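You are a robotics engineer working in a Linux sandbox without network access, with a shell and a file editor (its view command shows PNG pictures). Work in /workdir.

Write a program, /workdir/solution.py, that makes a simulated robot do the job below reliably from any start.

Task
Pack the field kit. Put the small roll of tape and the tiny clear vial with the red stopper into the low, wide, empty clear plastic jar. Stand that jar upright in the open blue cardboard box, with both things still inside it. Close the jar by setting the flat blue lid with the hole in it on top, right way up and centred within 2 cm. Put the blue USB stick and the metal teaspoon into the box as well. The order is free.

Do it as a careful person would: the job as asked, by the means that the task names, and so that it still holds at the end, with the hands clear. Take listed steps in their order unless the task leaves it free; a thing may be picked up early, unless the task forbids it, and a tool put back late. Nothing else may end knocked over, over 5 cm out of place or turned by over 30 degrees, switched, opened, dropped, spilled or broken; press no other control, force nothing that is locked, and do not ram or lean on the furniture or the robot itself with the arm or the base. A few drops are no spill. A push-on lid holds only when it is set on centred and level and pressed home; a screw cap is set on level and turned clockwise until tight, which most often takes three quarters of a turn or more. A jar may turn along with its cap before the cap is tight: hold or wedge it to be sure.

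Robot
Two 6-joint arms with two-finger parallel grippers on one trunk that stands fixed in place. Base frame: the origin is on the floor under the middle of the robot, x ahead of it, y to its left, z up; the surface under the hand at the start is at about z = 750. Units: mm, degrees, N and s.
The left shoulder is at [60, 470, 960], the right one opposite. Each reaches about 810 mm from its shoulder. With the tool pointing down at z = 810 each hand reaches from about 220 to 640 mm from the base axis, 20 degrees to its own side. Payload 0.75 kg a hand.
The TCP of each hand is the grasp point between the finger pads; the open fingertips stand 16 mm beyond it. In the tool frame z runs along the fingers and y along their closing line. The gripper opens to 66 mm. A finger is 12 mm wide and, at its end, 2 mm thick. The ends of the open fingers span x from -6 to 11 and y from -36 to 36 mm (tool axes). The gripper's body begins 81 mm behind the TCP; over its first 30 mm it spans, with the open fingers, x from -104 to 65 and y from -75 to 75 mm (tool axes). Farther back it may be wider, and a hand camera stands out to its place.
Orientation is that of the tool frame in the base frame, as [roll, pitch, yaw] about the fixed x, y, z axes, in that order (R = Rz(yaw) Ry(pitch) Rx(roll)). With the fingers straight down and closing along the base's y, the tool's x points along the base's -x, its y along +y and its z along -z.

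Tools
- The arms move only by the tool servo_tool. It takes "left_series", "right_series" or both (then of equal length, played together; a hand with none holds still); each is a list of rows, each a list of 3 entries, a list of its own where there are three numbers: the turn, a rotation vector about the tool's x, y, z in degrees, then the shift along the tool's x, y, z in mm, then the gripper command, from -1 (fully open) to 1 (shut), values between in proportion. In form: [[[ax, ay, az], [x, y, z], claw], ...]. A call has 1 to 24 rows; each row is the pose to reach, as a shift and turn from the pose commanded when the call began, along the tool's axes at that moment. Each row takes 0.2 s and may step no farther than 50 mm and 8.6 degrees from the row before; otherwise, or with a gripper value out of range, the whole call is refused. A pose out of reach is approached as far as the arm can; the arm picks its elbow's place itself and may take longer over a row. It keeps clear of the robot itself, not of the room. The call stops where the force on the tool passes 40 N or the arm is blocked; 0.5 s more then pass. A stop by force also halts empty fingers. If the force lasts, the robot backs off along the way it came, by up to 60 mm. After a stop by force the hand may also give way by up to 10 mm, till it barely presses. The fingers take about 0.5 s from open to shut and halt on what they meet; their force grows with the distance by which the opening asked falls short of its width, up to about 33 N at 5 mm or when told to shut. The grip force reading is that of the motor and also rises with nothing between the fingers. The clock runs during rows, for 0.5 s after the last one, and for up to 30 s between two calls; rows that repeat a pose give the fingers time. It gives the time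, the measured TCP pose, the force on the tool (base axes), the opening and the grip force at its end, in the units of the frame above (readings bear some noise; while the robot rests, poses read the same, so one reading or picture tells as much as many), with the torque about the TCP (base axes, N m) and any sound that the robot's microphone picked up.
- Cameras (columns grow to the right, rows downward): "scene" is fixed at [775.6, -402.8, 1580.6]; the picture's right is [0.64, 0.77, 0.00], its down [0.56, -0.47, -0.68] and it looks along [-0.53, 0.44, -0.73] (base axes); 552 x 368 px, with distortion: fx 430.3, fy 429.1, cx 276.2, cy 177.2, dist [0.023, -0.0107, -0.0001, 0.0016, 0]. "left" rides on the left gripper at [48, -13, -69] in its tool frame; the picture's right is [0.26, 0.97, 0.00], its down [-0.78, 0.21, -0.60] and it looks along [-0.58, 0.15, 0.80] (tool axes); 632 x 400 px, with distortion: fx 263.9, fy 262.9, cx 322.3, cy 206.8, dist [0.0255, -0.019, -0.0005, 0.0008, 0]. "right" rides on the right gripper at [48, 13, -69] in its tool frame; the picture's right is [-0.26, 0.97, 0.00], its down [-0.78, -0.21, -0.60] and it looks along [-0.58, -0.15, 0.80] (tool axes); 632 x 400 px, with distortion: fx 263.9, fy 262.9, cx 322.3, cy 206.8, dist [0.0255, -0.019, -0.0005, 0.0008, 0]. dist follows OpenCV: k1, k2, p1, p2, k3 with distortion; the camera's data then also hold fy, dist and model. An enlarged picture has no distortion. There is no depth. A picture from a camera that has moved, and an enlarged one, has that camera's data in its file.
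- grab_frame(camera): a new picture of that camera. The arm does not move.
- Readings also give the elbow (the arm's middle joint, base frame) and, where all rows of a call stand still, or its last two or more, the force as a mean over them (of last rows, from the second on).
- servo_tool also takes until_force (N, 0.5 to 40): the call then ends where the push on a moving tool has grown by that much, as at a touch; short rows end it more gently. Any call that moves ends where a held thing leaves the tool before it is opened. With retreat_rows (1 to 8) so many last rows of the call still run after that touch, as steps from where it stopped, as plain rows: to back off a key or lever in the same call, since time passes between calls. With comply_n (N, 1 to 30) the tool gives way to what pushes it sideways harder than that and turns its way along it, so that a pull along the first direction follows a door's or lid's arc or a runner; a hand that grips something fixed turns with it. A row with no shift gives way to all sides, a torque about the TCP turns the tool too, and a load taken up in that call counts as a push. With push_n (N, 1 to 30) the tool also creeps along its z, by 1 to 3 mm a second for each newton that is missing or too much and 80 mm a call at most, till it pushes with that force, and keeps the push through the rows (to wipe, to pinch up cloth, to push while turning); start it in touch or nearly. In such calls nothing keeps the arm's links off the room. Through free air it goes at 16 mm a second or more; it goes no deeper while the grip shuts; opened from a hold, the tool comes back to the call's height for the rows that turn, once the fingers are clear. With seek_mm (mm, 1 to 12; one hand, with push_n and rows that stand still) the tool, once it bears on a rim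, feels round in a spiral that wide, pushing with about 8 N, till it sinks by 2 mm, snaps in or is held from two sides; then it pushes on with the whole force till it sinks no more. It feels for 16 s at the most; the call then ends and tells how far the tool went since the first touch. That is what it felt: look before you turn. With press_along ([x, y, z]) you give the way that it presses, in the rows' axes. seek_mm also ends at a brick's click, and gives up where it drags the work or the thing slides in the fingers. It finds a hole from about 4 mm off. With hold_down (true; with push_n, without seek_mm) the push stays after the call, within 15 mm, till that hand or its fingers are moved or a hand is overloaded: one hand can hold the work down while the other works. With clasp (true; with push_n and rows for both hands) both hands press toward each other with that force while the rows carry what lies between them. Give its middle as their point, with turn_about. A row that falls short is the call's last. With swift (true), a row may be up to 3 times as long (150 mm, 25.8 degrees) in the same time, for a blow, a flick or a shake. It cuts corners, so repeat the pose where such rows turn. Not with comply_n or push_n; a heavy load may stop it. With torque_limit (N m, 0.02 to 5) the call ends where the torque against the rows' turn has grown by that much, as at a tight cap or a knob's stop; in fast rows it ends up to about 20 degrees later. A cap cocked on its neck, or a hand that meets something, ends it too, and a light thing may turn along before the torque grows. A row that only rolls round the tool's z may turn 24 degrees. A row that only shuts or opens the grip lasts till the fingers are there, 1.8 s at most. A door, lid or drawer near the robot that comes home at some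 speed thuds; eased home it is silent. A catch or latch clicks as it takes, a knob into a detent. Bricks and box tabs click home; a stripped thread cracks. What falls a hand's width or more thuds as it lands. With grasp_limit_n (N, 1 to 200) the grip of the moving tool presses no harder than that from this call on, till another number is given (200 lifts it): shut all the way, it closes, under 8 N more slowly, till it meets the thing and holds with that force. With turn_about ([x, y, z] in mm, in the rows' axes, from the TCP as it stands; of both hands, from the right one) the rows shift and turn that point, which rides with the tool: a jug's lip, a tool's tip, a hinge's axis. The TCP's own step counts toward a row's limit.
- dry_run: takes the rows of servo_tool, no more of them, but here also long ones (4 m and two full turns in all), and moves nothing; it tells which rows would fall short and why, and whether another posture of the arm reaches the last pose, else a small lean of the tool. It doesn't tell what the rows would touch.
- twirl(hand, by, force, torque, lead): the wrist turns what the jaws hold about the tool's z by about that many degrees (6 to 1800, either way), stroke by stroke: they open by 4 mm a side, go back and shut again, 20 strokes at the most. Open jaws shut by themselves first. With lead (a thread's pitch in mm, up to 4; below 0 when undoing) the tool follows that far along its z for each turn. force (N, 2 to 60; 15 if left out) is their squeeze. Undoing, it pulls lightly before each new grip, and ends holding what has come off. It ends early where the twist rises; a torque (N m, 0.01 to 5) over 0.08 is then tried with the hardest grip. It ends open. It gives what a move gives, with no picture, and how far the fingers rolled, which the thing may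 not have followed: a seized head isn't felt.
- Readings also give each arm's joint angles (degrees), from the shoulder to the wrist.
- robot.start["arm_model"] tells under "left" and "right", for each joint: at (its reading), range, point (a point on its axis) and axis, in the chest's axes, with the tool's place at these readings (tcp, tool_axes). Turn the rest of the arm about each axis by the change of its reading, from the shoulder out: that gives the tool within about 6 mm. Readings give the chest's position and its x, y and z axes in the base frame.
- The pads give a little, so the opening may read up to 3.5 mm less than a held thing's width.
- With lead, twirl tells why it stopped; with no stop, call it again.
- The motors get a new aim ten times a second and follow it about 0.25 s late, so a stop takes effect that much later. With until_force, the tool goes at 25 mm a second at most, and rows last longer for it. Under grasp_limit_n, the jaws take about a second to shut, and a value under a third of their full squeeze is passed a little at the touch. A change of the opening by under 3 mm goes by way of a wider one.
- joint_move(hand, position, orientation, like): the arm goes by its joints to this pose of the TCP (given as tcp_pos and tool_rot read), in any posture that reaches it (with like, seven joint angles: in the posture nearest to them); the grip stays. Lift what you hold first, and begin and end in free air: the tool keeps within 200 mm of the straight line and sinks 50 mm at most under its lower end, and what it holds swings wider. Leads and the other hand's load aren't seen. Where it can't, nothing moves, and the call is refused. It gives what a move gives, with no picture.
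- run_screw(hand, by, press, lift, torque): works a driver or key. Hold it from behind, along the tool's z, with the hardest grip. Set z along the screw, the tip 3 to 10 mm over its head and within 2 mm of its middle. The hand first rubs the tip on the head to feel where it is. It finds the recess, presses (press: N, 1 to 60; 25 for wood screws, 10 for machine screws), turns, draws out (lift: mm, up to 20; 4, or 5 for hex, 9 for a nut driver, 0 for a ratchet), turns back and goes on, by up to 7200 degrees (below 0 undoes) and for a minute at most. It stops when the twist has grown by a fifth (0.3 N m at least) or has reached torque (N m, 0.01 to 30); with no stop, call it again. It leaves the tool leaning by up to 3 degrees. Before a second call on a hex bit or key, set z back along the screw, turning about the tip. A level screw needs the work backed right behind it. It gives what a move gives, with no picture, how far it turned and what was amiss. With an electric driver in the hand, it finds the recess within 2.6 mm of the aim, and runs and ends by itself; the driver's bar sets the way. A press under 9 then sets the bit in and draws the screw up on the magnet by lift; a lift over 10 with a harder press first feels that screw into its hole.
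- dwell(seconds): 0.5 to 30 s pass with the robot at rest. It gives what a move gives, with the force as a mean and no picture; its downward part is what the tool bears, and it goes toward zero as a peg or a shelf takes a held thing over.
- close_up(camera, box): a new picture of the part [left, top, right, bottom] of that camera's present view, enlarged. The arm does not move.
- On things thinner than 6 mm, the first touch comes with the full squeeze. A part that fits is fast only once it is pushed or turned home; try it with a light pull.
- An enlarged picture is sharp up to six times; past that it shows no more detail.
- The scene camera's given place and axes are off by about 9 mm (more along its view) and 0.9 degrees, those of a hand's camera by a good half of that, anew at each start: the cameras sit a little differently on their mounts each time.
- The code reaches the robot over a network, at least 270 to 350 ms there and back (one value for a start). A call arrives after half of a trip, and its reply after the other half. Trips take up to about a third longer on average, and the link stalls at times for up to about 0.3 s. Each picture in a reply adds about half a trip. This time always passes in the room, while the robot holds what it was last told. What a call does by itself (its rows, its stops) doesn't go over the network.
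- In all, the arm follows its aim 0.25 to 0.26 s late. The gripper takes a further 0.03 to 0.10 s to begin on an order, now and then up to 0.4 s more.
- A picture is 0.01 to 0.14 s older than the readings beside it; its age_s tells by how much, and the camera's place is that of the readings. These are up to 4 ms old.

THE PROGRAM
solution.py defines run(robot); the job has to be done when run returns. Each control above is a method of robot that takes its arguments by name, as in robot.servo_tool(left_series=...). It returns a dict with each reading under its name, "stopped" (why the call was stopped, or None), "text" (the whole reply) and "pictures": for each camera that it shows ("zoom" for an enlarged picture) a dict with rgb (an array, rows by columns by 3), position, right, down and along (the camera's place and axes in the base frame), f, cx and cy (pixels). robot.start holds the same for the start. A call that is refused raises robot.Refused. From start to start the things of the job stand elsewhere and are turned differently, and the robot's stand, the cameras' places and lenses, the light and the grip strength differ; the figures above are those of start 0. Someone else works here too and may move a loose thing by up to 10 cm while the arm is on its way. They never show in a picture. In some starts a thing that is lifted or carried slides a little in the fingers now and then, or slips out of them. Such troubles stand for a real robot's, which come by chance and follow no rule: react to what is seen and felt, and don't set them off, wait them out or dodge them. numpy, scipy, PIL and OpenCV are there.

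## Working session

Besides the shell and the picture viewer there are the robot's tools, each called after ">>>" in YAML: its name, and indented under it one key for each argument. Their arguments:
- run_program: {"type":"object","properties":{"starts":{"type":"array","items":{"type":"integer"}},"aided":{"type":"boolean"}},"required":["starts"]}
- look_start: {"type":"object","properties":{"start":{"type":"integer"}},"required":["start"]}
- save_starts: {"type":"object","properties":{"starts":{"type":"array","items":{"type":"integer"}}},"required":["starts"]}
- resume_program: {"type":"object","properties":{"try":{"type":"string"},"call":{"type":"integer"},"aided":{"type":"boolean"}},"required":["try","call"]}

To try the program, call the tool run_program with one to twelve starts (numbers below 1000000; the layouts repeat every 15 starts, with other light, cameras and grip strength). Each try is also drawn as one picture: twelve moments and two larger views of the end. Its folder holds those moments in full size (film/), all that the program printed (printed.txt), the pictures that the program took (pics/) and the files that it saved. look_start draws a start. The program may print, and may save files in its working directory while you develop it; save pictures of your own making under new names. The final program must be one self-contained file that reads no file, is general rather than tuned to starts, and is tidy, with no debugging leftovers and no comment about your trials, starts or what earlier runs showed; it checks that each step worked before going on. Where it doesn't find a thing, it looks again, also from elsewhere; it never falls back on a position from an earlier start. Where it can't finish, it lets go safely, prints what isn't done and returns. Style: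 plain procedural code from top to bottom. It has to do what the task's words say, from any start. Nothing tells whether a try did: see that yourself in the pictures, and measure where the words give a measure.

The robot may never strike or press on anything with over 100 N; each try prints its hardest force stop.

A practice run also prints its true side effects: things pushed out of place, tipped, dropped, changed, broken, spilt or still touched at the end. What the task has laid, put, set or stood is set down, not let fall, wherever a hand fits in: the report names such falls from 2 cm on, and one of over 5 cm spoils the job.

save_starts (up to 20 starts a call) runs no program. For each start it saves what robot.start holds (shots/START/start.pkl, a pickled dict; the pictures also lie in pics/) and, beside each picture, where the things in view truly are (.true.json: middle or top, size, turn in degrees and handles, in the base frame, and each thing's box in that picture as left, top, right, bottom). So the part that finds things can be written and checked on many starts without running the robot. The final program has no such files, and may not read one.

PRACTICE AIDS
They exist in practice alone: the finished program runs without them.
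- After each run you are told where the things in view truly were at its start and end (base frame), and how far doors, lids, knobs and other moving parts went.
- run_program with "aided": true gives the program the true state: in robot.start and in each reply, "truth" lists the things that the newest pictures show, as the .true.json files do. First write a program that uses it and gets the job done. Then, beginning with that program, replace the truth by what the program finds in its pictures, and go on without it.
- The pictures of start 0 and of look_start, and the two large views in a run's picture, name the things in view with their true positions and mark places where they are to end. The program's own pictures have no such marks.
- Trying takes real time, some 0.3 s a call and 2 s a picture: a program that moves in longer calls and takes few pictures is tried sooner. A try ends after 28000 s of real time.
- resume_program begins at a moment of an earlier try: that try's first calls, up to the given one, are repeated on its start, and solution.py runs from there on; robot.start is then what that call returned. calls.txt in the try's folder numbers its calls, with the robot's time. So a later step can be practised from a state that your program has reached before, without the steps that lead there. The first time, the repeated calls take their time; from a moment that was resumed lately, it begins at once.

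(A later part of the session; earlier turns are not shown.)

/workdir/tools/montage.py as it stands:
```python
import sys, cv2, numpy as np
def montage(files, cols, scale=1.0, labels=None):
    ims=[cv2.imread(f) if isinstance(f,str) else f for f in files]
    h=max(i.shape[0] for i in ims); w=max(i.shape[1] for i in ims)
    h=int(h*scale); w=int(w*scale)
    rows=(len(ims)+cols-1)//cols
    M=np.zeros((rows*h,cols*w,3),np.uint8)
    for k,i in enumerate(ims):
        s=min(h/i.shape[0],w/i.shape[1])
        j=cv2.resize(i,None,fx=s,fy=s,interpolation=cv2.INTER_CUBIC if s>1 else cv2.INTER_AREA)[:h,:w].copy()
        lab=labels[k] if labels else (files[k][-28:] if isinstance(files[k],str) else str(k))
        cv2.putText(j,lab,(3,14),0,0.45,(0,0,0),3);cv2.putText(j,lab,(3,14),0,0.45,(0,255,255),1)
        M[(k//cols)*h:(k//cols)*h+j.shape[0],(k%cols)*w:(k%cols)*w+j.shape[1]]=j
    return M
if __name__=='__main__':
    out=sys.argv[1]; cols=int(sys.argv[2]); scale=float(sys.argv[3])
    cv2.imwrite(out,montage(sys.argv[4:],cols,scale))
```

View /workdir/view/c.png

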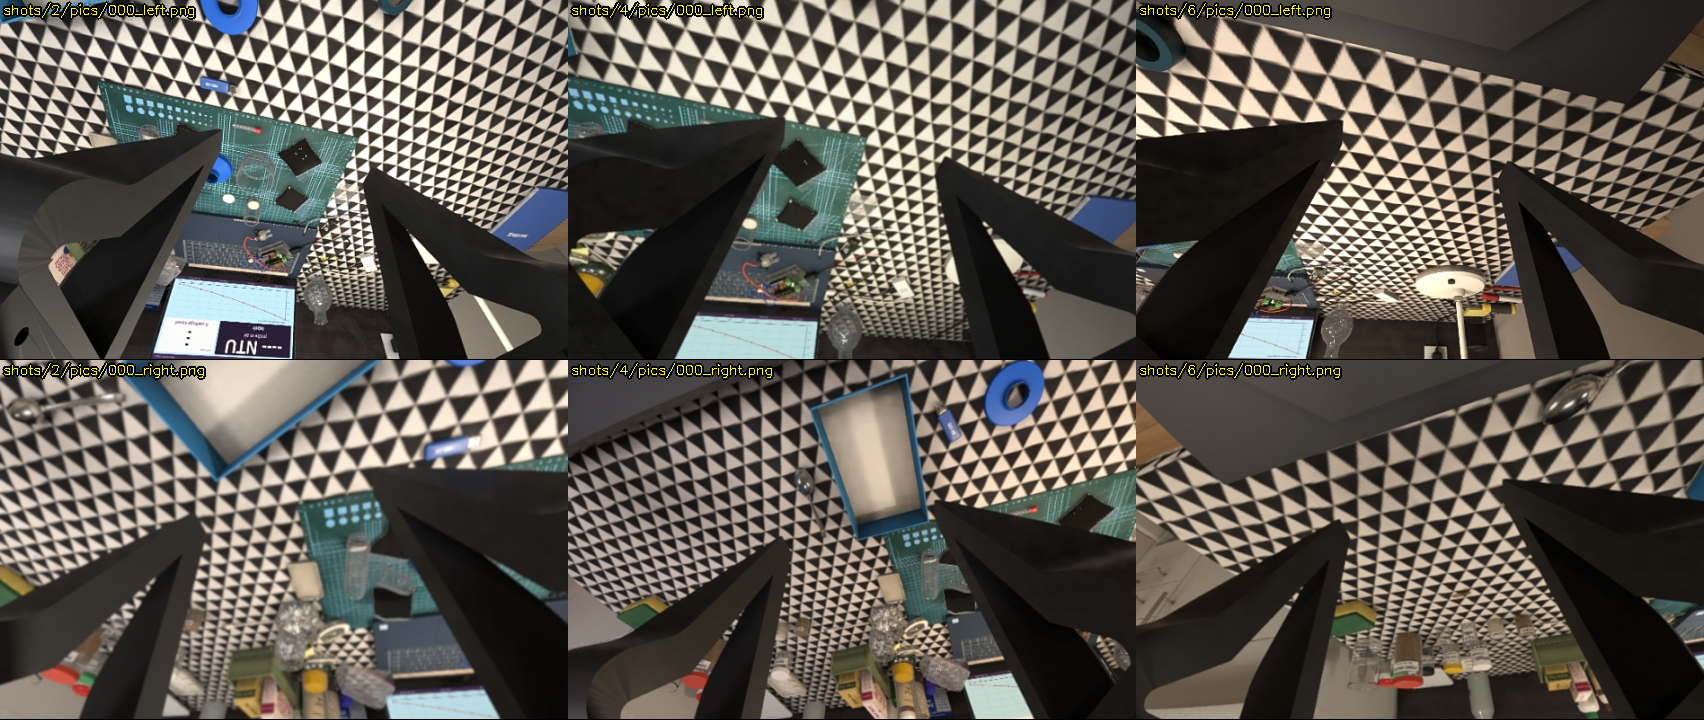

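```bash
cd /workdir; cat > solution.py <<'EOF'
import numpy as np, pickle, time, os, sys
from scipy.spatial.transform import Rotation as Rot
LOG=[]
def rec(name,kw,r):
    LOG.append((name,kw,r)); print('##',name,{k:v for k,v in kw.items() if 'series' not in k}); print(r['text']); print('keys',[k for k in r if k not in('text',)], {c:p['rgb'].shape for c,p in r.get('pictures',{}).items()})
    return r
def run(robot):
    print(os.getcwd(), sys.version, [m for m in dir(robot) if not m.startswith('_')])
    def call(name,**kw):
        try: return rec(name,kw,getattr(robot,name)(**kw))
        except robot.Refused as e: print('REFUSED',name,e)
    T={t['name']:t for t in robot.start['truth']} if isinstance(robot.start['truth'],list) else robot.start['truth']
    print(robot.start['truth'])
    sc=robot.start['pictures']['scene']
    def proj(p,X):
        d=np.array(X)-p['position']; z=d@p['along']
        return p['cx']+p['f']*(d@p['right'])/z, p['cy']+p['f']*(d@p['down'])/z
    for n in ['jar lid','collecting jar','tape roll','teaspoon','usb stick','vial stopper']:
        u,v=proj(sc,T[n]['centre'])
        r=call('close_up',camera='scene',box=[int(u-46),int(v-31),int(u+46),int(v+31)])
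        print({k:v for k,v in r['pictures']['zoom'].items() if k!='rgb'})
    call('servo_tool',left_series=[[[0,0,0],[0,0,20],-1],[[0,0,0],[0,0,40],-1]])
    call('dry_run',left_series=[[[0,0,0],[-500,0,20],-1]])
    call('joint_move',hand='left',position=[345,117,860],orientation=[180,0,130])
    call('grab_frame',camera='left')
    call('joint_move',hand='left',position=[345,117,810],orientation=[180,0,130])
    call('grab_frame',camera='left')
    call('close_up',camera='left',box=[160,0,480,200])
    call('grab_frame',camera='scene')
    call('servo_tool',left_series=[[[0,0,0],[0,0,0],1]]*3)
    call('servo_tool',left_series=[[[0,0,0],[0,0,0],0]]*3)
    call('servo_tool',left_series=[[[0,0,0],[0,0,0],-1]]*3)
    call('joint_move',hand='left',position=[345,117,900],orientation=[180,0,130])
    R=Rot.from_euler('z',-23,degrees=True)*Rot.from_euler('y',-25,degrees=True)*Rot.from_euler('xyz',[180,0,180],degrees=True)
    call('joint_move',hand='left',position=[560,250,900],orientation=list(R.as_euler('xyz',degrees=True)))
    call('grab_frame',camera='left')
    call('joint_move',hand='left',position=[590,240,850],orientation=list(R.as_euler('xyz',degrees=True)))
    call('grab_frame',camera='left')
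    call('grab_frame',camera='scene')
    pickle.dump(LOG,open('log.pkl','wb'))
EOF
```

```text
(no output)
```

>>> run_program:
  starts: [0]
  aided: true

```text
start 0: the program ran to its end; ended at 21 s after 23 calls; force stops 0; side effects: none; picture: runs/002_start0/film.png
truly, at the start (base frame, mm): tape roll middle [248.0, 276.0, 759.0], turned 101.0 degrees; collecting jar middle [615.0, 232.0, 778.0], turned -90.0 degrees; small vial middle [535.0, 196.0, 757.0], turned 0.0 degrees; kit box inside top [323.0, -43.0, 752.0], turned 174.0 degrees; jar lid middle [345.0, 117.0, 757.0], turned -82.0 degrees; usb stick middle [425.0, 70.0, 754.0], turned -107.0 degrees; open kit box middle [323.0, -43.0, 776.0], turned 174.0 degrees; teaspoon middle [282.0, -271.0, 757.0], turned -101.0 degrees; vial stopper middle [535.0, 221.0, 758.0], turned 0.0 degrees; porcelain sand sachet middle [575.0, 310.0, 758.0]; foam disc middle [583.0, 36.0, 767.0], turned 83.0 degrees; filter tube middle [598.0, 34.0, 769.0], turned 83.0 degrees; quartz sand sachet middle [591.0, 99.0, 759.0]
truly, at the end (base frame, mm): tape roll middle [248.0, 276.0, 759.0], turned 101.0 degrees; collecting jar middle [615.0, 232.0, 778.0], turned -90.0 degrees; kit box inside top [323.0, -43.0, 752.0], turned 174.0 degrees; jar lid middle [345.0, 117.0, 757.0], turned -82.0 degrees; usb stick middle [425.0, 70.0, 754.0], turned -107.0 degrees; open kit box middle [323.0, -43.0, 776.0], turned 174.0 degrees; teaspoon middle [282.0, -271.0, 757.0], turned -101.0 degrees; vial stopper middle [535.0, 221.0, 758.0], turned 0.0 degrees; porcelain sand sachet middle [575.0, 310.0, 758.0]; funnel middle [637.0, 148.0, 772.0], turned -90.0 degrees; cutting mat middle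 [659.0, 185.0, 751.0], turned -90.0 degrees; filter tube middle [718.0, 239.0, 782.0], turned -90.0 degrees; granite sachet middle [687.0, 319.0, 760.0]; foam disc middle [718.0, 239.0, 764.0], turned -90.0 degrees; quartz sand sachet middle [591.0, 99.0, 759.0]; foam disc middle [718.0, 181.0, 755.0], turned -90.0 degrees
, 23.5, 156.8]
left_force: [-12.7, 5.2, 1.5]
left_moment: [0.18, 0.29, -0.03]
left_grip_width: 65.9
left_gripper_force: 0.1
left_joint angles: [24.0, 26.8, 0.0, 87.8, -0.5, 41.9, 1.0]
left_elbow: [233.7, 393.6, 1201.1]
right_tcp_pos: [282.5, -66.9, 1075.5]
right_tool_rot: [-179.3, -0.1, 180.0]
right_force: [0.6, 2.2, 0.9]
right_moment: [-0.11, 0.1, 0.02]
right_grip_width: 66.0
right_gripper_force: 0.1
right_joint angles: [61.2, 22.2, 0.0, 56.2, -0.2, 102.2, 61.1]
right_elbow: [141.5, -319.1, 1212.1]
chest position: [-0.3, -0.1, 960.1]
chest axes: [[1.0, 0.0, 0.0], [0.0, 1.0, 0.0], [0.0, 0.0, 1.0]]
keys ['stopped', 'time_s', 'left_tcp_pos', 'left_tool_rot', 'left_force', 'left_moment', 'left_grip_width', 'left_gripper_force', 'left_joint angles', 'left_elbow', 'right_tcp_pos', 'right_tool_rot', 'right_force', 'right_moment', 'right_grip_width', 'right_gripper_force', 'right_joint angles', 'right_elbow', 'chest position', 'chest axes', 'truth', 'pictures'] {}
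## grab_frame {'camera': 'left'}
taken
keys ['stopped', 'taken', 'truth', 'pictures'] {'left': (400, 632, 3)}
## joint_move {'hand': 'left', 'position': [590, 240, 850], 'orientation': [np.float64(180.0), np.float64(24.999999999999996), np.float64(157.0)]}
time_s: 19.9
left_tcp_pos: [582.7, 242.0, 841.8]
left_tool_rot: [-179.9, 23.5, 156.9]
left_force: [-16.6, 6.4, 3.3]
left_moment: [0.23, 0.34, -0.04]
left_grip_width: 65.9
left_gripper_force: 0.0
left_joint angles: [23.6, 36.4, 0.0, 81.6, -0.2, 38.5, 0.6]
left_elbow: [263.6, 379.0, 1167.6]
right_tcp_pos: [281.9, -67.4, 1075.8]
right_tool_rot: [-179.3, -0.3, -179.9]
right_force: [-8.5, -13.5, -9.9]
right_moment: [0.3, -0.26, -0.01]
right_grip_width: 66.0
right_gripper_force: 0.1
right_joint angles: [61.2, 22.2, 0.0, 56.2, -0.1, 102.4, 61.1]
right_elbow: [141.5, -319.1, 1212.1]
chest position: [-0.3, -0.1, 960.1]
chest axes: [[1.0, 0.0, 0.0], [0.0, 1.0, 0.0], [0.0, 0.0, 1.0]]
keys ['stopped', 'time_s', 'left_tcp_pos', 'left_tool_rot', 'left_force', 'left_moment', 'left_grip_width', 'left_gripper_force', 'left_joint angles', 'left_elbow', 'right_tcp_pos', 'right_tool_rot', 'right_force', 'right_moment', 'right_grip_width', 'right_gripper_force', 'right_joint angles', 'right_elbow', 'chest position', 'chest axes', 'truth', 'pictures'] {}
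## grab_frame {'camera': 'left'}
taken
keys ['stopped', 'taken', 'truth', 'pictures'] {'left': (400, 632, 3)}
## grab_frame {'camera': 'scene'}
taken
keys ['stopped', 'taken', 'truth', 'pictures'] {'scene': (368, 552, 3)}
```

```bash
cd /workdir; ls runs/002_start0 runs/002_start0/*/; cat runs/002_start0/calls.txt | cut -c1-250; grep -v -e '^right_' -e '^chest' runs/002_start0/printed.txt | cut -c1-600 | head -150
```

```text
runs/002_start0:
calls.txt
film
film.png
log.pkl
pics
printed.txt
solution.py

runs/002_start0/film/:
00_0s.png
01_6s.png
02_6s.png
03_10s.png
04_10s.png
05_15s.png
06_15s.png
07_20s.png
08_20s.png
09_21s.png
10_21s.png
11_21s.png

runs/002_start0/pics/:
000_left.json
000_left.png
000_right.json
000_right.png
000_scene.json
000_scene.png
001_zoom.json
001_zoom.png
002_zoom.json
002_zoom.png
003_zoom.json
003_zoom.png
004_zoom.json
004_zoom.png
005_zoom.json
005_zoom.png
006_zoom.json
006_zoom.png
011_left.json
011_left.png
013_left.json
013_left.png
014_zoom.json
014_zoom.png
015_scene.json
015_scene.png
022_left.json
022_left.png
024_left.json
024_left.png
026_scene.json
026_scene.png
1 0.2 s close_up
2 0.8 s close_up
3 1.3 s close_up
4 1.9 s close_up
5 2.4 s close_up
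6 2.9 s close_up
7 4.4 s servo_tool
8 4.8 s dry_run
9 6.4 s joint_move
10 6.8 s grab_frame
11 8.2 s joint_move
12 8.6 s grab_frame
13 9.1 s close_up
14 9.7 s grab_frame
15 11.7 s servo_tool
16 13.4 s servo_tool
17 15.1 s servo_tool
18 16.4 s joint_move
19 18.0 s joint_move
20 18.4 s grab_frame
21 19.9 s joint_move
22 20.2 s grab_frame
23 20.8 s grab_frame
/workdir/runs/002_start0 3.13.15 (main, Aug  5 2026, 12:25:43) [GCC 15.3.0] ['Refused', 'start']
[{'name': 'tape roll', 'centre': [248.0, 276.0, 759.0], 'size': [43.0, 43.0, 18.0], 'yaw': 101.0, 'tilt': 0, 'foot_top_z': [750.0, 768.0]}, {'name': 'collecting jar', 'centre': [615.0, 232.0, 778.0], 'size': [72.0, 72.0, 50.0], 'yaw': -90.0, 'tilt': 0, 'foot_top_z': [753.0, 803.0]}, {'name': 'small vial', 'centre': [535.0, 196.0, 757.0], 'size': [8.0, 8.0, 42.0], 'yaw': 0.0, 'tilt': 89, 'foot_top_z': [753.0, 762.0]}, {'name': 'kit box inside', 'top': [323.0, -43.0, 752.0], 'size': [188.0, 108.0], 'yaw': 174.0}, {'name': 'jar lid', 'centre': [345.0, 117.0, 757.0], 'size': [76.0, 76.0, 15.0], 'y
## close_up {'camera': 'scene', 'box': [280, 178, 372, 240]}
6.00 times; it has an f, cx and cy of its own
keys ['stopped', '6.00 times; it has an f, cx and cy of its own', 'truth', 'pictures'] {'zoom': (372, 552, 3)}
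{'position': array([ 775.6, -402.8, 1580.6]), 'right': array([0.6408, 0.7677, 0.    ]), 'down': array([ 0.56  , -0.4674, -0.684 ]), 'along': array([-0.5251,  0.4383, -0.7295]), 'f': 2580.1, 'cx': -22.2, 'cy': -5.1, 'age_s': 0.126}
## close_up {'camera': 'scene', 'box': [404, 219, 496, 281]}
6.00 times; it has an f, cx and cy of its own
keys ['stopped', '6.00 times; it has an f, cx and cy of its own', 'truth', 'pictures'] {'zoom': (372, 552, 3)}
{'position': array([ 775.6, -402.8, 1580.6]), 'right': array([0.6408, 0.7677, 0.    ]), 'down': array([ 0.56  , -0.4674, -0.684 ]), 'along': array([-0.5251,  0.4383, -0.7295]), 'f': 2583.6, 'cx': -760.7, 'cy': -250.1, 'age_s': 0.136}
## close_up {'camera': 'scene', 'box': [297, 127, 389, 189]}
5.99 times; it has an f, cx and cy of its own
keys ['stopped', '5.99 times; it has an f, cx and cy of its own', 'truth', 'pictures'] {'zoom': (372, 552, 3)}
{'position': array([ 775.6, -402.8, 1580.6]), 'right': array([0.6408, 0.7677, 0.    ]), 'down': array([ 0.56  , -0.4674, -0.684 ]), 'along': array([-0.5251,  0.4383, -0.7295]), 'f': 2576.7, 'cx': -123.2, 'cy': 301.3, 'age_s': 0.12}
## close_up {'camera': 'scene', 'box': [129, 251, 221, 313]}
6.00 times; it has an f, cx and cy of its own
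keys ['stopped', '6.00 times; it has an f, cx and cy of its own', 'truth', 'pictures'] {'zoom': (372, 552, 3)}
{'position': array([ 775.6, -402.8, 1580.6]), 'right': array([0.6408, 0.7677, 0.    ]), 'down': array([ 0.56  , -0.4674, -0.684 ]), 'along': array([-0.5251,  0.4383, -0.7295]), 'f': 2580.1, 'cx': 882.0, 'cy': -442.9, 'age_s': 0.133}
## close_up {'camera': 'scene', 'box': [290, 210, 382, 272]}
5.99 times; it has an f, cx and cy of its own
keys ['stopped', '5.99 times; it has an f, cx and cy of its own', 'truth', 'pictures'] {'zoom': (372, 552, 3)}
{'position': array([ 775.6, -402.8, 1580.6]), 'right': array([0.6408, 0.7677, 0.    ]), 'down': array([ 0.56  , -0.4674, -0.684 ]), 'along': array([-0.5251,  0.4383, -0.7295]), 'f': 2576.7, 'cx': -81.3, 'cy': -196.4, 'age_s': 0.11}
## close_up {'camera': 'scene', 'box': [369, 204, 461, 266]}
6.00 times; it has an f, cx and cy of its own
keys ['stopped', '6.00 times; it has an f, cx and cy of its own', 'truth', 'pictures'] {'zoom': (372, 552, 3)}
{'position': array([ 775.6, -402.8, 1580.6]), 'right': array([0.6408, 0.7677, 0.    ]), 'down': array([ 0.56  , -0.4674, -0.684 ]), 'along': array([-0.5251,  0.4383, -0.7295]), 'f': 2580.1, 'cx': -552.0, 'cy': -160.4, 'age_s': 0.117}
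## servo_tool {}
time_s: 4.4
left_tcp_pos: [326.9, 260.9, 1045.5]
left_tool_rot: [179.6, -0.6, 179.9]
left_force: [7.4, -5.8, 5.7]
left_moment: [0.26, 0.24, 0.02]
left_grip_width: 66.1
left_gripper_force: 0.0
left_joint angles: [38.1, -3.3, 0.0, 96.7, 0.0, 87.3, 37.9]
left_elbow: [93.5, 443.9, 1264.2]
left joints allow a turn about the tool's z of: [210.0, -130.0]
keys ['stopped', 'time_s', 'left_tcp_pos', 'left_tool_rot', 'left_force', 'left_moment', 'left_grip_width', 'left_gripper_force', 'left_joint angles', 'left_elbow', 'right_tcp_pos', 'right_tool_rot', 'right_force', 'right_moment', 'right_grip_width', 'right_gripper_force', 'right_joint angles', 'right_elbow', "left joints allow a turn about the tool's z of", 'chest position', 'chest axes', 'truth', 'pictures'] {}
## dry_run {}
left hand would fall short: row 1 (row 1: the arm is stretched; short by 269.0 mm and 0.0 degrees; no clear posture reaches the last pose from here)
keys ['stopped', 'left hand would fall short', 'truth', 'pictures'] {}
## joint_move {'hand': 'left', 'position': [345, 117, 860], 'orientation': [180, 0, 130]}
time_s: 6.4
left_tcp_pos: [341.6, 122.9, 855.5]
left_tool_rot: [179.9, -1.4, 130.4]
left_force: [-10.1, 12.6, 0.9]
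left_moment: [0.24, 0.3, 0.06]
left_grip_width: 66.1
left_gripper_force: 0.0
left_joint angles: [51.0, 27.0, 0.0, 91.9, -0.1, 62.5, 1.4]
left_elbow: [178.4, 323.2, 1199.2]
keys ['stopped', 'time_s', 'left_tcp_pos', 'left_tool_rot', 'left_force', 'left_moment', 'left_grip_width', 'left_gripper_force', 'left_joint angles', 'left_elbow', 'right_tcp_pos', 'right_tool_rot', 'right_force', 'right_moment', 'right_grip_width', 'right_gripper_force', 'right_joint angles', 'right_elbow', 'chest position', 'chest axes', 'truth', 'pictures'] {}
## grab_frame {'camera': 'left'}
taken
keys ['stopped', 'taken', 'truth', 'pictures'] {'left': (400, 632, 3)}
## joint_move {'hand': 'left', 'position': [345, 117, 810], 'orientation': [180, 0, 130]}
time_s: 8.2
left_tcp_pos: [344.7, 117.5, 810.1]
left_tool_rot: [179.9, -0.4, 130.2]
left_force: [3.1, -2.4, 4.9]
left_moment: [0.24, 0.29, 0.09]
left_grip_width: 66.1
left_gripper_force: 0.1
left_joint angles: [51.1, 32.0, 0.0, 93.2, -0.1, 55.3, 1.4]
left_elbow: [193.0, 307.1, 1180.7]
keys ['stopped', 'time_s', 'left_tcp_pos', 'left_tool_rot', 'left_force', 'left_moment', 'left_grip_width', 'left_gripper_force', 'left_joint angles', 'left_elbow', 'right_tcp_pos', 'right_tool_rot', 'right_force', 'right_moment', 'right_grip_width', 'right_gripper_force', 'right_joint angles', 'right_elbow', 'chest position', 'chest axes', 'truth', 'pictures'] {}
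## grab_frame {'camera': 'left'}
taken
keys ['stopped', 'taken', 'truth', 'pictures'] {'left': (400, 632, 3)}
## close_up {'camera': 'left', 'box': [160, 0, 480, 200]}
1.98 times; it has an f, cx and cy of its own
keys ['stopped', '1.98 times; it has an f, cx and cy of its own', 'truth', 'pictures'] {'zoom': (396, 632, 3)}
## grab_frame {'camera': 'scene'}
taken
keys ['stopped', 'taken', 'truth', 'pictures'] {'scene': (368, 552, 3)}
## servo_tool {}
time_s: 11.7
left_tcp_pos: [344.3, 118.2, 807.8]
left_tool_rot: [179.9, -0.5, 130.0]
left_force: [2.9, -3.7, 5.2]
left_mean force: [2.66, -3.26, 5.54]
left_moment: [0.3, 0.31, 0.07]
left_grip_width: 0.1
left_gripper_force: 24.4
left_joint angles: [51.1, 32.2, 0.0, 93.3, -0.1, 55.0, 1.2]
left_elbow: [188.1, 305.9, 1181.7]
left joints allow a turn about the tool's z of: [170.0, -170.0]
keys ['stopped', 'time_s', 'left_tcp_pos', 'left_tool_rot', 'left_force', 'left_mean force', 'left_moment', 'left_grip_width', 'left_gripper_force', 'left_joint angles', 'left_elbow', 'right_tcp_pos', 'right_tool_rot', 'right_force', 'right_mean force', 'right_moment', 'right_grip_width', 'right_gripper_force', 'right_joint angles', 'right_elbow', "left joints allow a turn about the tool's z of", 'chest position', 'chest axes', 'truth', 'pictures'] {}
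## servo_tool {}
time_s: 13.4
left_tcp_pos: [344.0, 118.5, 807.3]
left_tool_rot: [179.9, -0.6, 130.1]
left_force: [1.9, -2.5, 5.7]
left_mean force: [2.88, -2.97, 5.21]
left_moment: [0.28, 0.3, 0.0]
left_grip_width: 32.8
left_gripper_force: 0.1
left_joint angles: [51.1, 32.2, 0.0, 93.4, -0.1, 55.0, 1.2]
left_elbow: [188.1, 305.9, 1181.7]
left joints allow a turn about the tool's z of: [170.0, -170.0]
keys ['stopped', 'time_s', 'left_tcp_pos', 'left_tool_rot', 'left_force', 'left_mean force', 'left_moment', 'left_grip_width', 'left_gripper_force', 'left_joint angles', 'left_elbow', 'right_tcp_pos', 'right_tool_rot', 'right_force', 'right_mean force', 'right_moment', 'right_grip_width', 'right_gripper_force', 'right_joint angles', 'right_elbow', "left joints allow a turn about the tool's z of", 'chest position', 'chest axes', 'truth', 'pictures'] {}
## servo_tool {}
time_s: 15.1
left_tcp_pos: [343.9, 118.4, 806.9]
left_tool_rot: [179.9, -0.6, 130.1]
left_force: [-2.1, 3.1, 3.9]
left_mean force: [-0.65, 1.83, 4.42]
left_moment: [-0.02, 0.09, 0.04]
left_grip_width: 65.9
left_gripper_force: 0.0
left_joint angles: [51.1, 32.3, 0.0, 93.5, -0.1, 54.9, 1.3]
left_elbow: [188.1, 305.9, 1181.7]
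left joints allow a turn about the tool's z of: [170.0, -170.0]
keys ['stopped', 'time_s', 'left_tcp_pos', 'left_tool_rot', 'left_force', 'left_mean force', 'left_moment', 'left_grip_width', 'left_gripper_force', 'left_joint angles', 'left_elbow', 'right_tcp_pos', 'right_tool_rot', 'right_force', 'right_mean force', 'right_moment', 'right_grip_width', 'right_gripper_force', 'right_joint angles', 'right_elbow', "left joints allow a turn about the tool's z of", 'chest position', 'chest axes', 'truth', 'pictures'] {}
## joint_move {'hand': 'left', 'position': [345, 117, 900], 'orientation': [180, 0, 130]}
time_s: 16.4
left_tcp_pos: [341.7, 122.6, 876.1]
left_tool_rot: [179.7, -3.0, 130.3]
left_force: [-1.4, 2.4, -10.0]
left_moment: [-0.28, -0.22, 0.02]
left_grip_width: 65.9
left_gripper_force: 0.1
left_joint angles: [51.0, 26.2, 0.0, 88.8, -0.2, 68.0, 1.3]
left_elbow: [178.1, 323.8, 1203.0]
keys ['stopped', 'time_s', 'left_tcp_pos', 'left_tool_rot', 'left_force', 'left_moment', 'left_grip_width', 'left_gripper_force', 'left_joint angles', 'left_elbow', 'right_tcp_pos', 'right_tool_rot', 'right_force', 'right_moment', 'right_grip_width', 'right_gripper_force', 'right_joint angles', 'right_elbow', 'chest position', 'chest axes', 'truth', 'pictures'] {}
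## joint_move {'hand': 'left', 'position': [560, 250, 900], 'orientation': [np.float64(180.0), np.float64(24.999999999999996), np.float64(157.0)]}
time_s: 18.0
left_tcp_pos: [554.5, 251.5, 892.4]
left_tool_rot: [-180.0, 23.5, 156.8]
left_force: [-12.7, 5.2, 1.5]
left_moment: [0.18, 0.29, -0.03]
left_grip_width: 65.9
left_gripper_force: 0.1
left_joint angles: [24.0, 26.8, 0.0, 87.8, -0.5, 41.9, 1.0]
left_elbow: [233.7, 393.6, 1201.1]
keys ['stopped', 'time_s', 'left_tcp_pos', 'left_tool_rot', 'left_force', 'left_moment', 'left_grip_width', 'left_gripper_force', 'left_joint angles', 'left_elbow', 'right_tcp_pos', 'right_tool_rot', 'right_force', 'right_moment', 'right_grip_width', 'right_gripper_force', 'right_joint angles', 'right_elbow', 'chest position', 'chest axes', 'truth', 'pictures'] {}
## grab_frame {'camera': 'left'}
taken
keys ['stopped', 'taken', 'truth', 'pictures'] {'left': (400, 632, 3)}
## joint_move {'hand': 'left', 'position': [590, 240, 850], 'orientation': [np.float64(180.0), np.float64(24.999999999999996), np.float64(157.0)]}
time_s: 19.9
left_tcp_pos: [582.7, 242.0, 841.8]
left_tool_rot: [-179.9, 23.5, 156.9]
left_force: [-16.6, 6.4, 3.3]
left_moment: [0.23, 0.34, -0.04]
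left_grip_width: 65.9
left_gripper_force: 0.0
left_joint angles: [23.6, 36.4, 0.0, 81.6, -0.2, 38.5, 0.6]
left_elbow: [263.6, 379.0, 1167.6]
keys ['stopped', 'time_s', 'left_tcp_pos', 'left_tool_rot', 'left_force', 'left_moment', 'left_grip_width', 'left_gripper_force', 'left_joint angles', 'left_elbow', 'right_tcp_pos', 'right_tool_rot', 'right_force', 'right_moment', 'right_grip_width', 'right_gripper_force', 'right_joint angles', 'right_elbow', 'chest position', 'chest axes', 'truth', 'pictures'] {}
```

View /workdir/runs/002_start0/film.png

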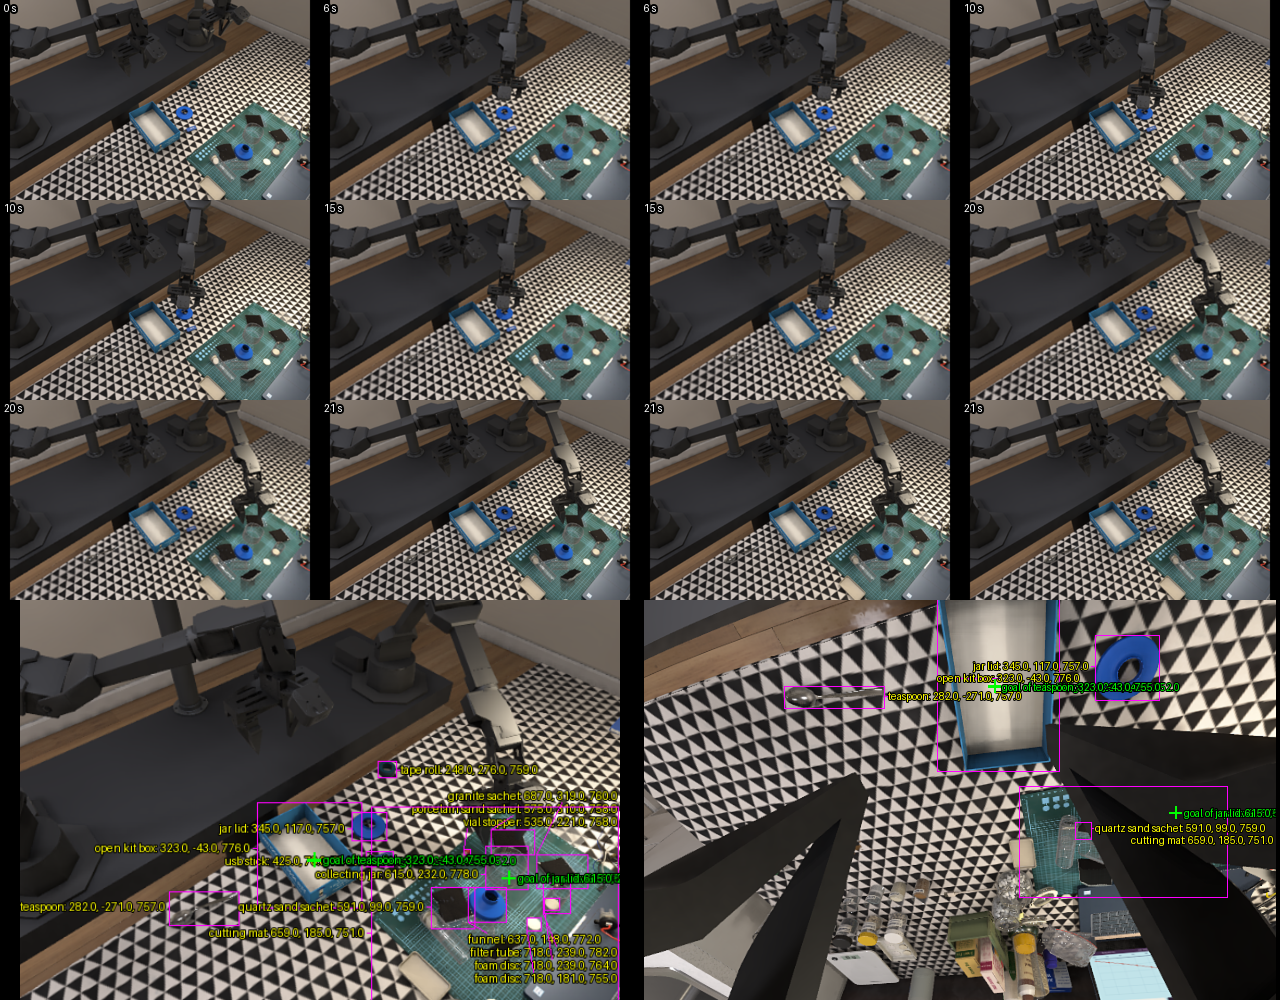

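```bash
cd /workdir; P=runs/002_start0/pics; python3 tools/montage.py view/a.png 3 1.0 $P/00[1-6]_zoom.png; python3 tools/montage.py view/b.png 2 1.3 $P/011_left.png $P/013_left.png $P/014_zoom.png $P/022_left.png $P/024_left.png $P/026_scene.png
```

```text
(no output)
```

View /workdir/view/a.png

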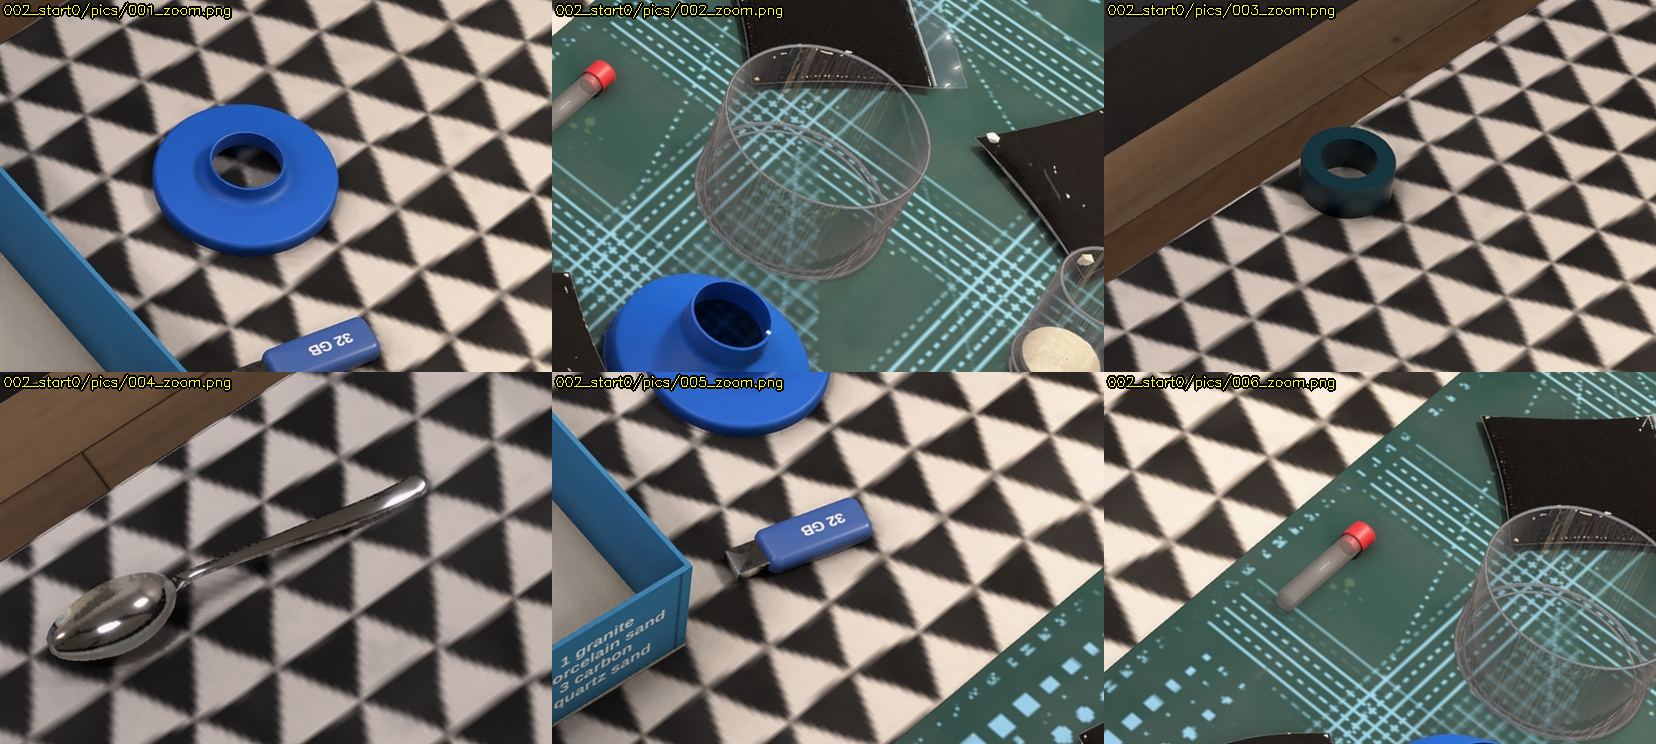

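View /workdir/view/b.png

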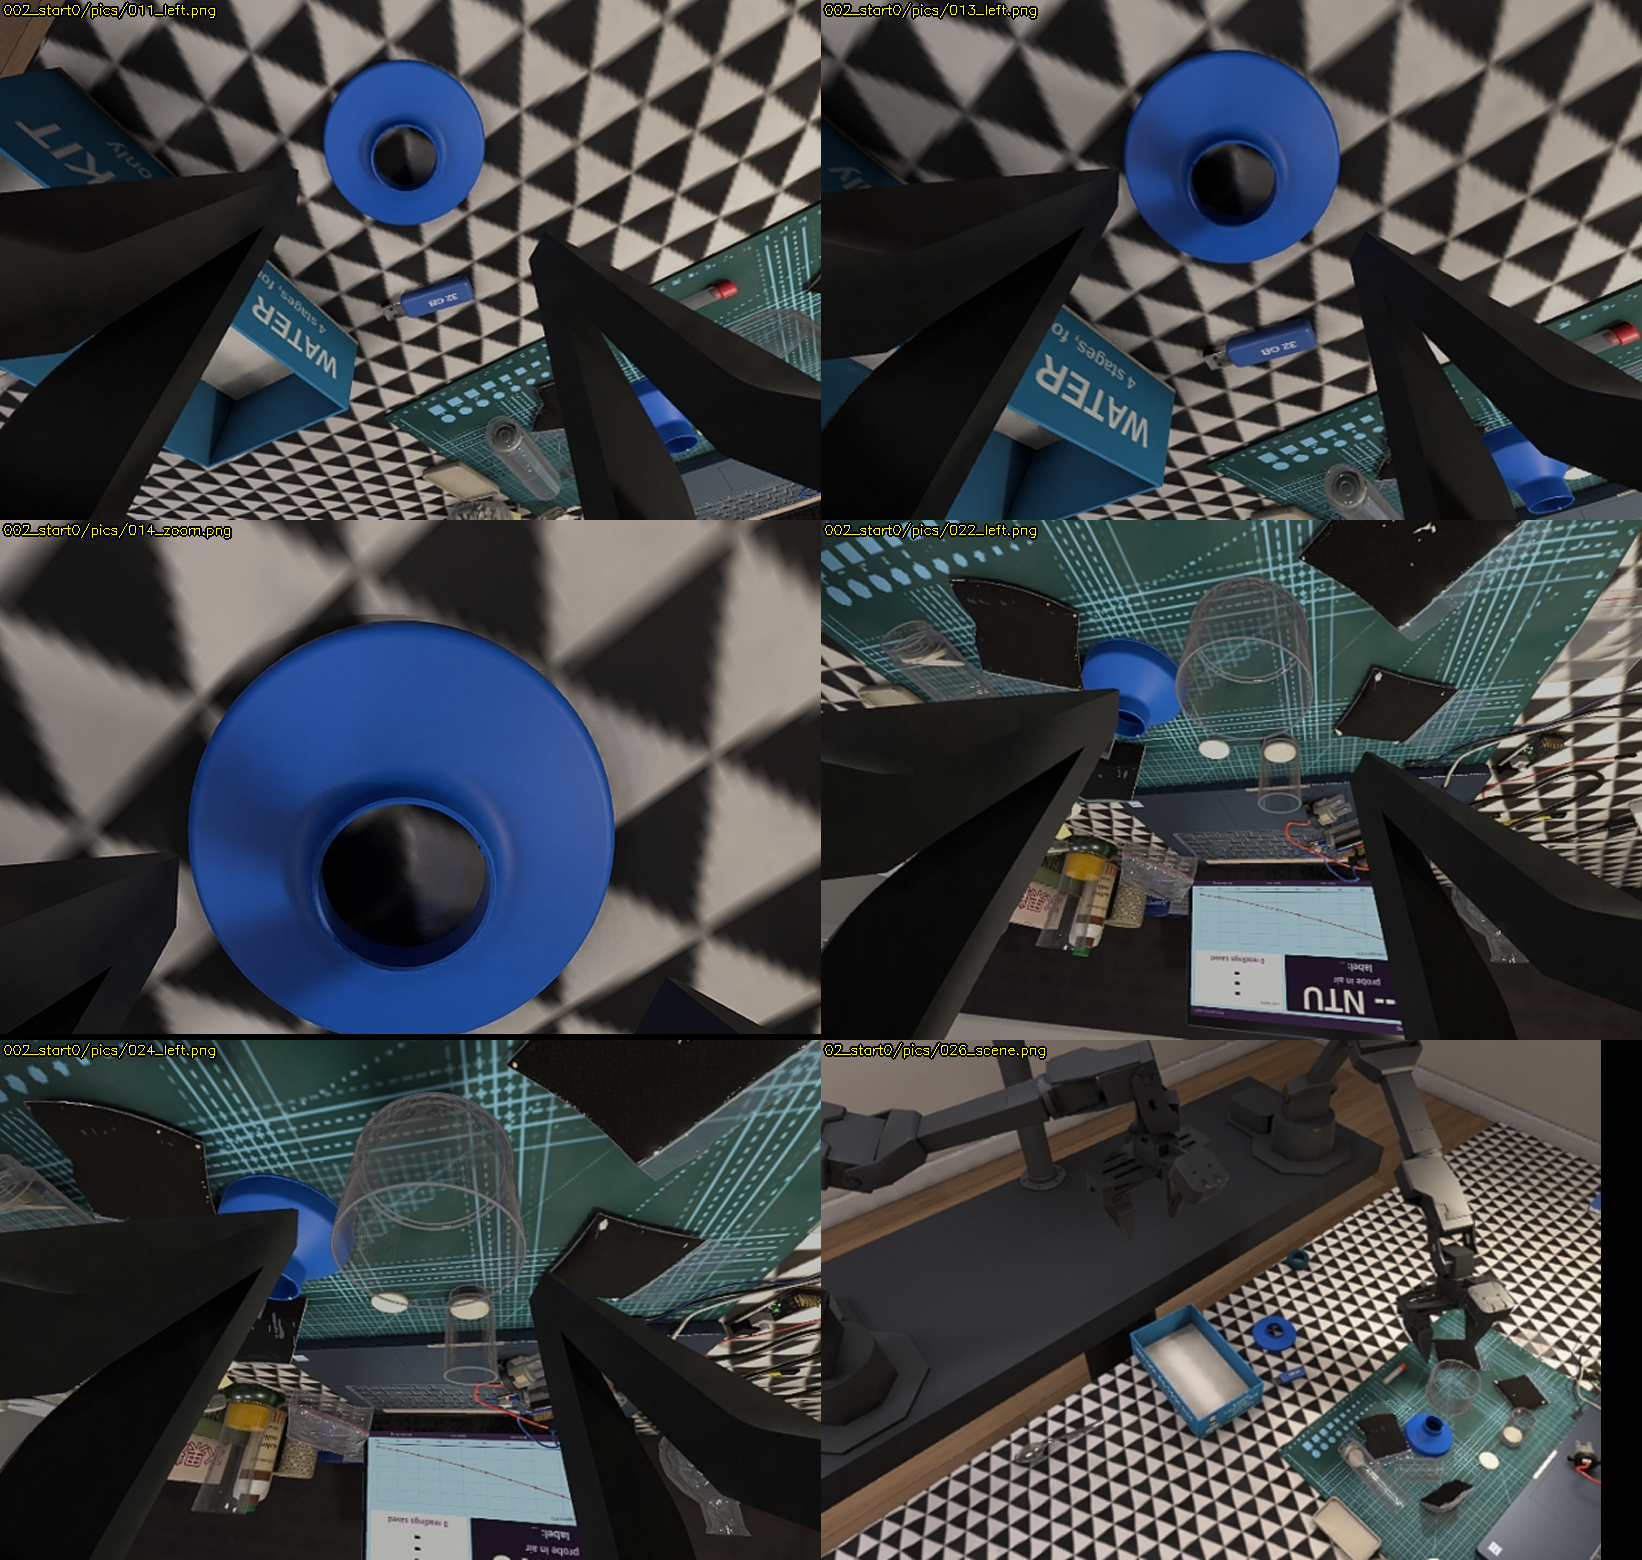

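```bash
cd /workdir; cat > tools/geo.py <<'EOF'
import numpy as np, cv2, json, pickle
from scipy.spatial.transform import Rotation as Rot
def load(path):
    p=json.load(open(path+'.json')); p['rgb']=cv2.imread(path+'.png')[:,:,::-1].copy()
    for k in ('position','right','down','along'): p[k]=np.array(p[k],float)
    return p
def cam(p):
    R=np.array([p['right'],p['down'],p['along']],float).T
    u,s,vt=np.linalg.svd(R); R=u@vt
    return dict(R=R,t=np.array(p['position'],float),fx=p['f'],fy=p.get('fy',p['f']),cx=p['cx'],cy=p['cy'],dist=np.array(p.get('dist',np.zeros(5)),float),rgb=p['rgb'])
def project(c,X):
    P=(np.asarray(X,float)-c['t'])@c['R']
    z=np.maximum(P[...,2],1e-3); x=P[...,0]/z; y=P[...,1]/z
    k1,k2,p1,p2,k3=c['dist']; r2=np.minimum(x*x+y*y,2.6); g=1+k1*r2+k2*r2*r2
    xd=x*g+2*p1*x*y+p2*(r2+2*x*x); yd=y*g+p1*(r2+2*y*y)+2*p2*x*y
    return np.stack([c['cx']+c['fx']*xd,c['cy']+c['fy']*yd],-1)
def ortho(c,x0,x1,y0,y1,z=750,res=1.0):
    xs=np.arange(x0,x1,res); ys=np.arange(y0,y1,res)
    X,Y=np.meshgrid(xs,ys,indexing='ij')
    uv=project(c,np.stack([X,Y,np.full_like(X,z)],-1)).astype(np.float32)
    return cv2.remap(c['rgb'],uv[...,0],uv[...,1],cv2.INTER_CUBIC)
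EOF
python3 - <<'EOF'
import sys; sys.path.insert(0,'tools')
from geo import *
from montage import montage
ims=[ortho(cam(load(f'shots/{s}/pics/000_scene')),130,730,-700,900,res=1.0)[:,:,::-1] for s in (10,7)]
cv2.imwrite('view/a.png',np.vstack(ims))
EOF
```

```text
(no output)
```

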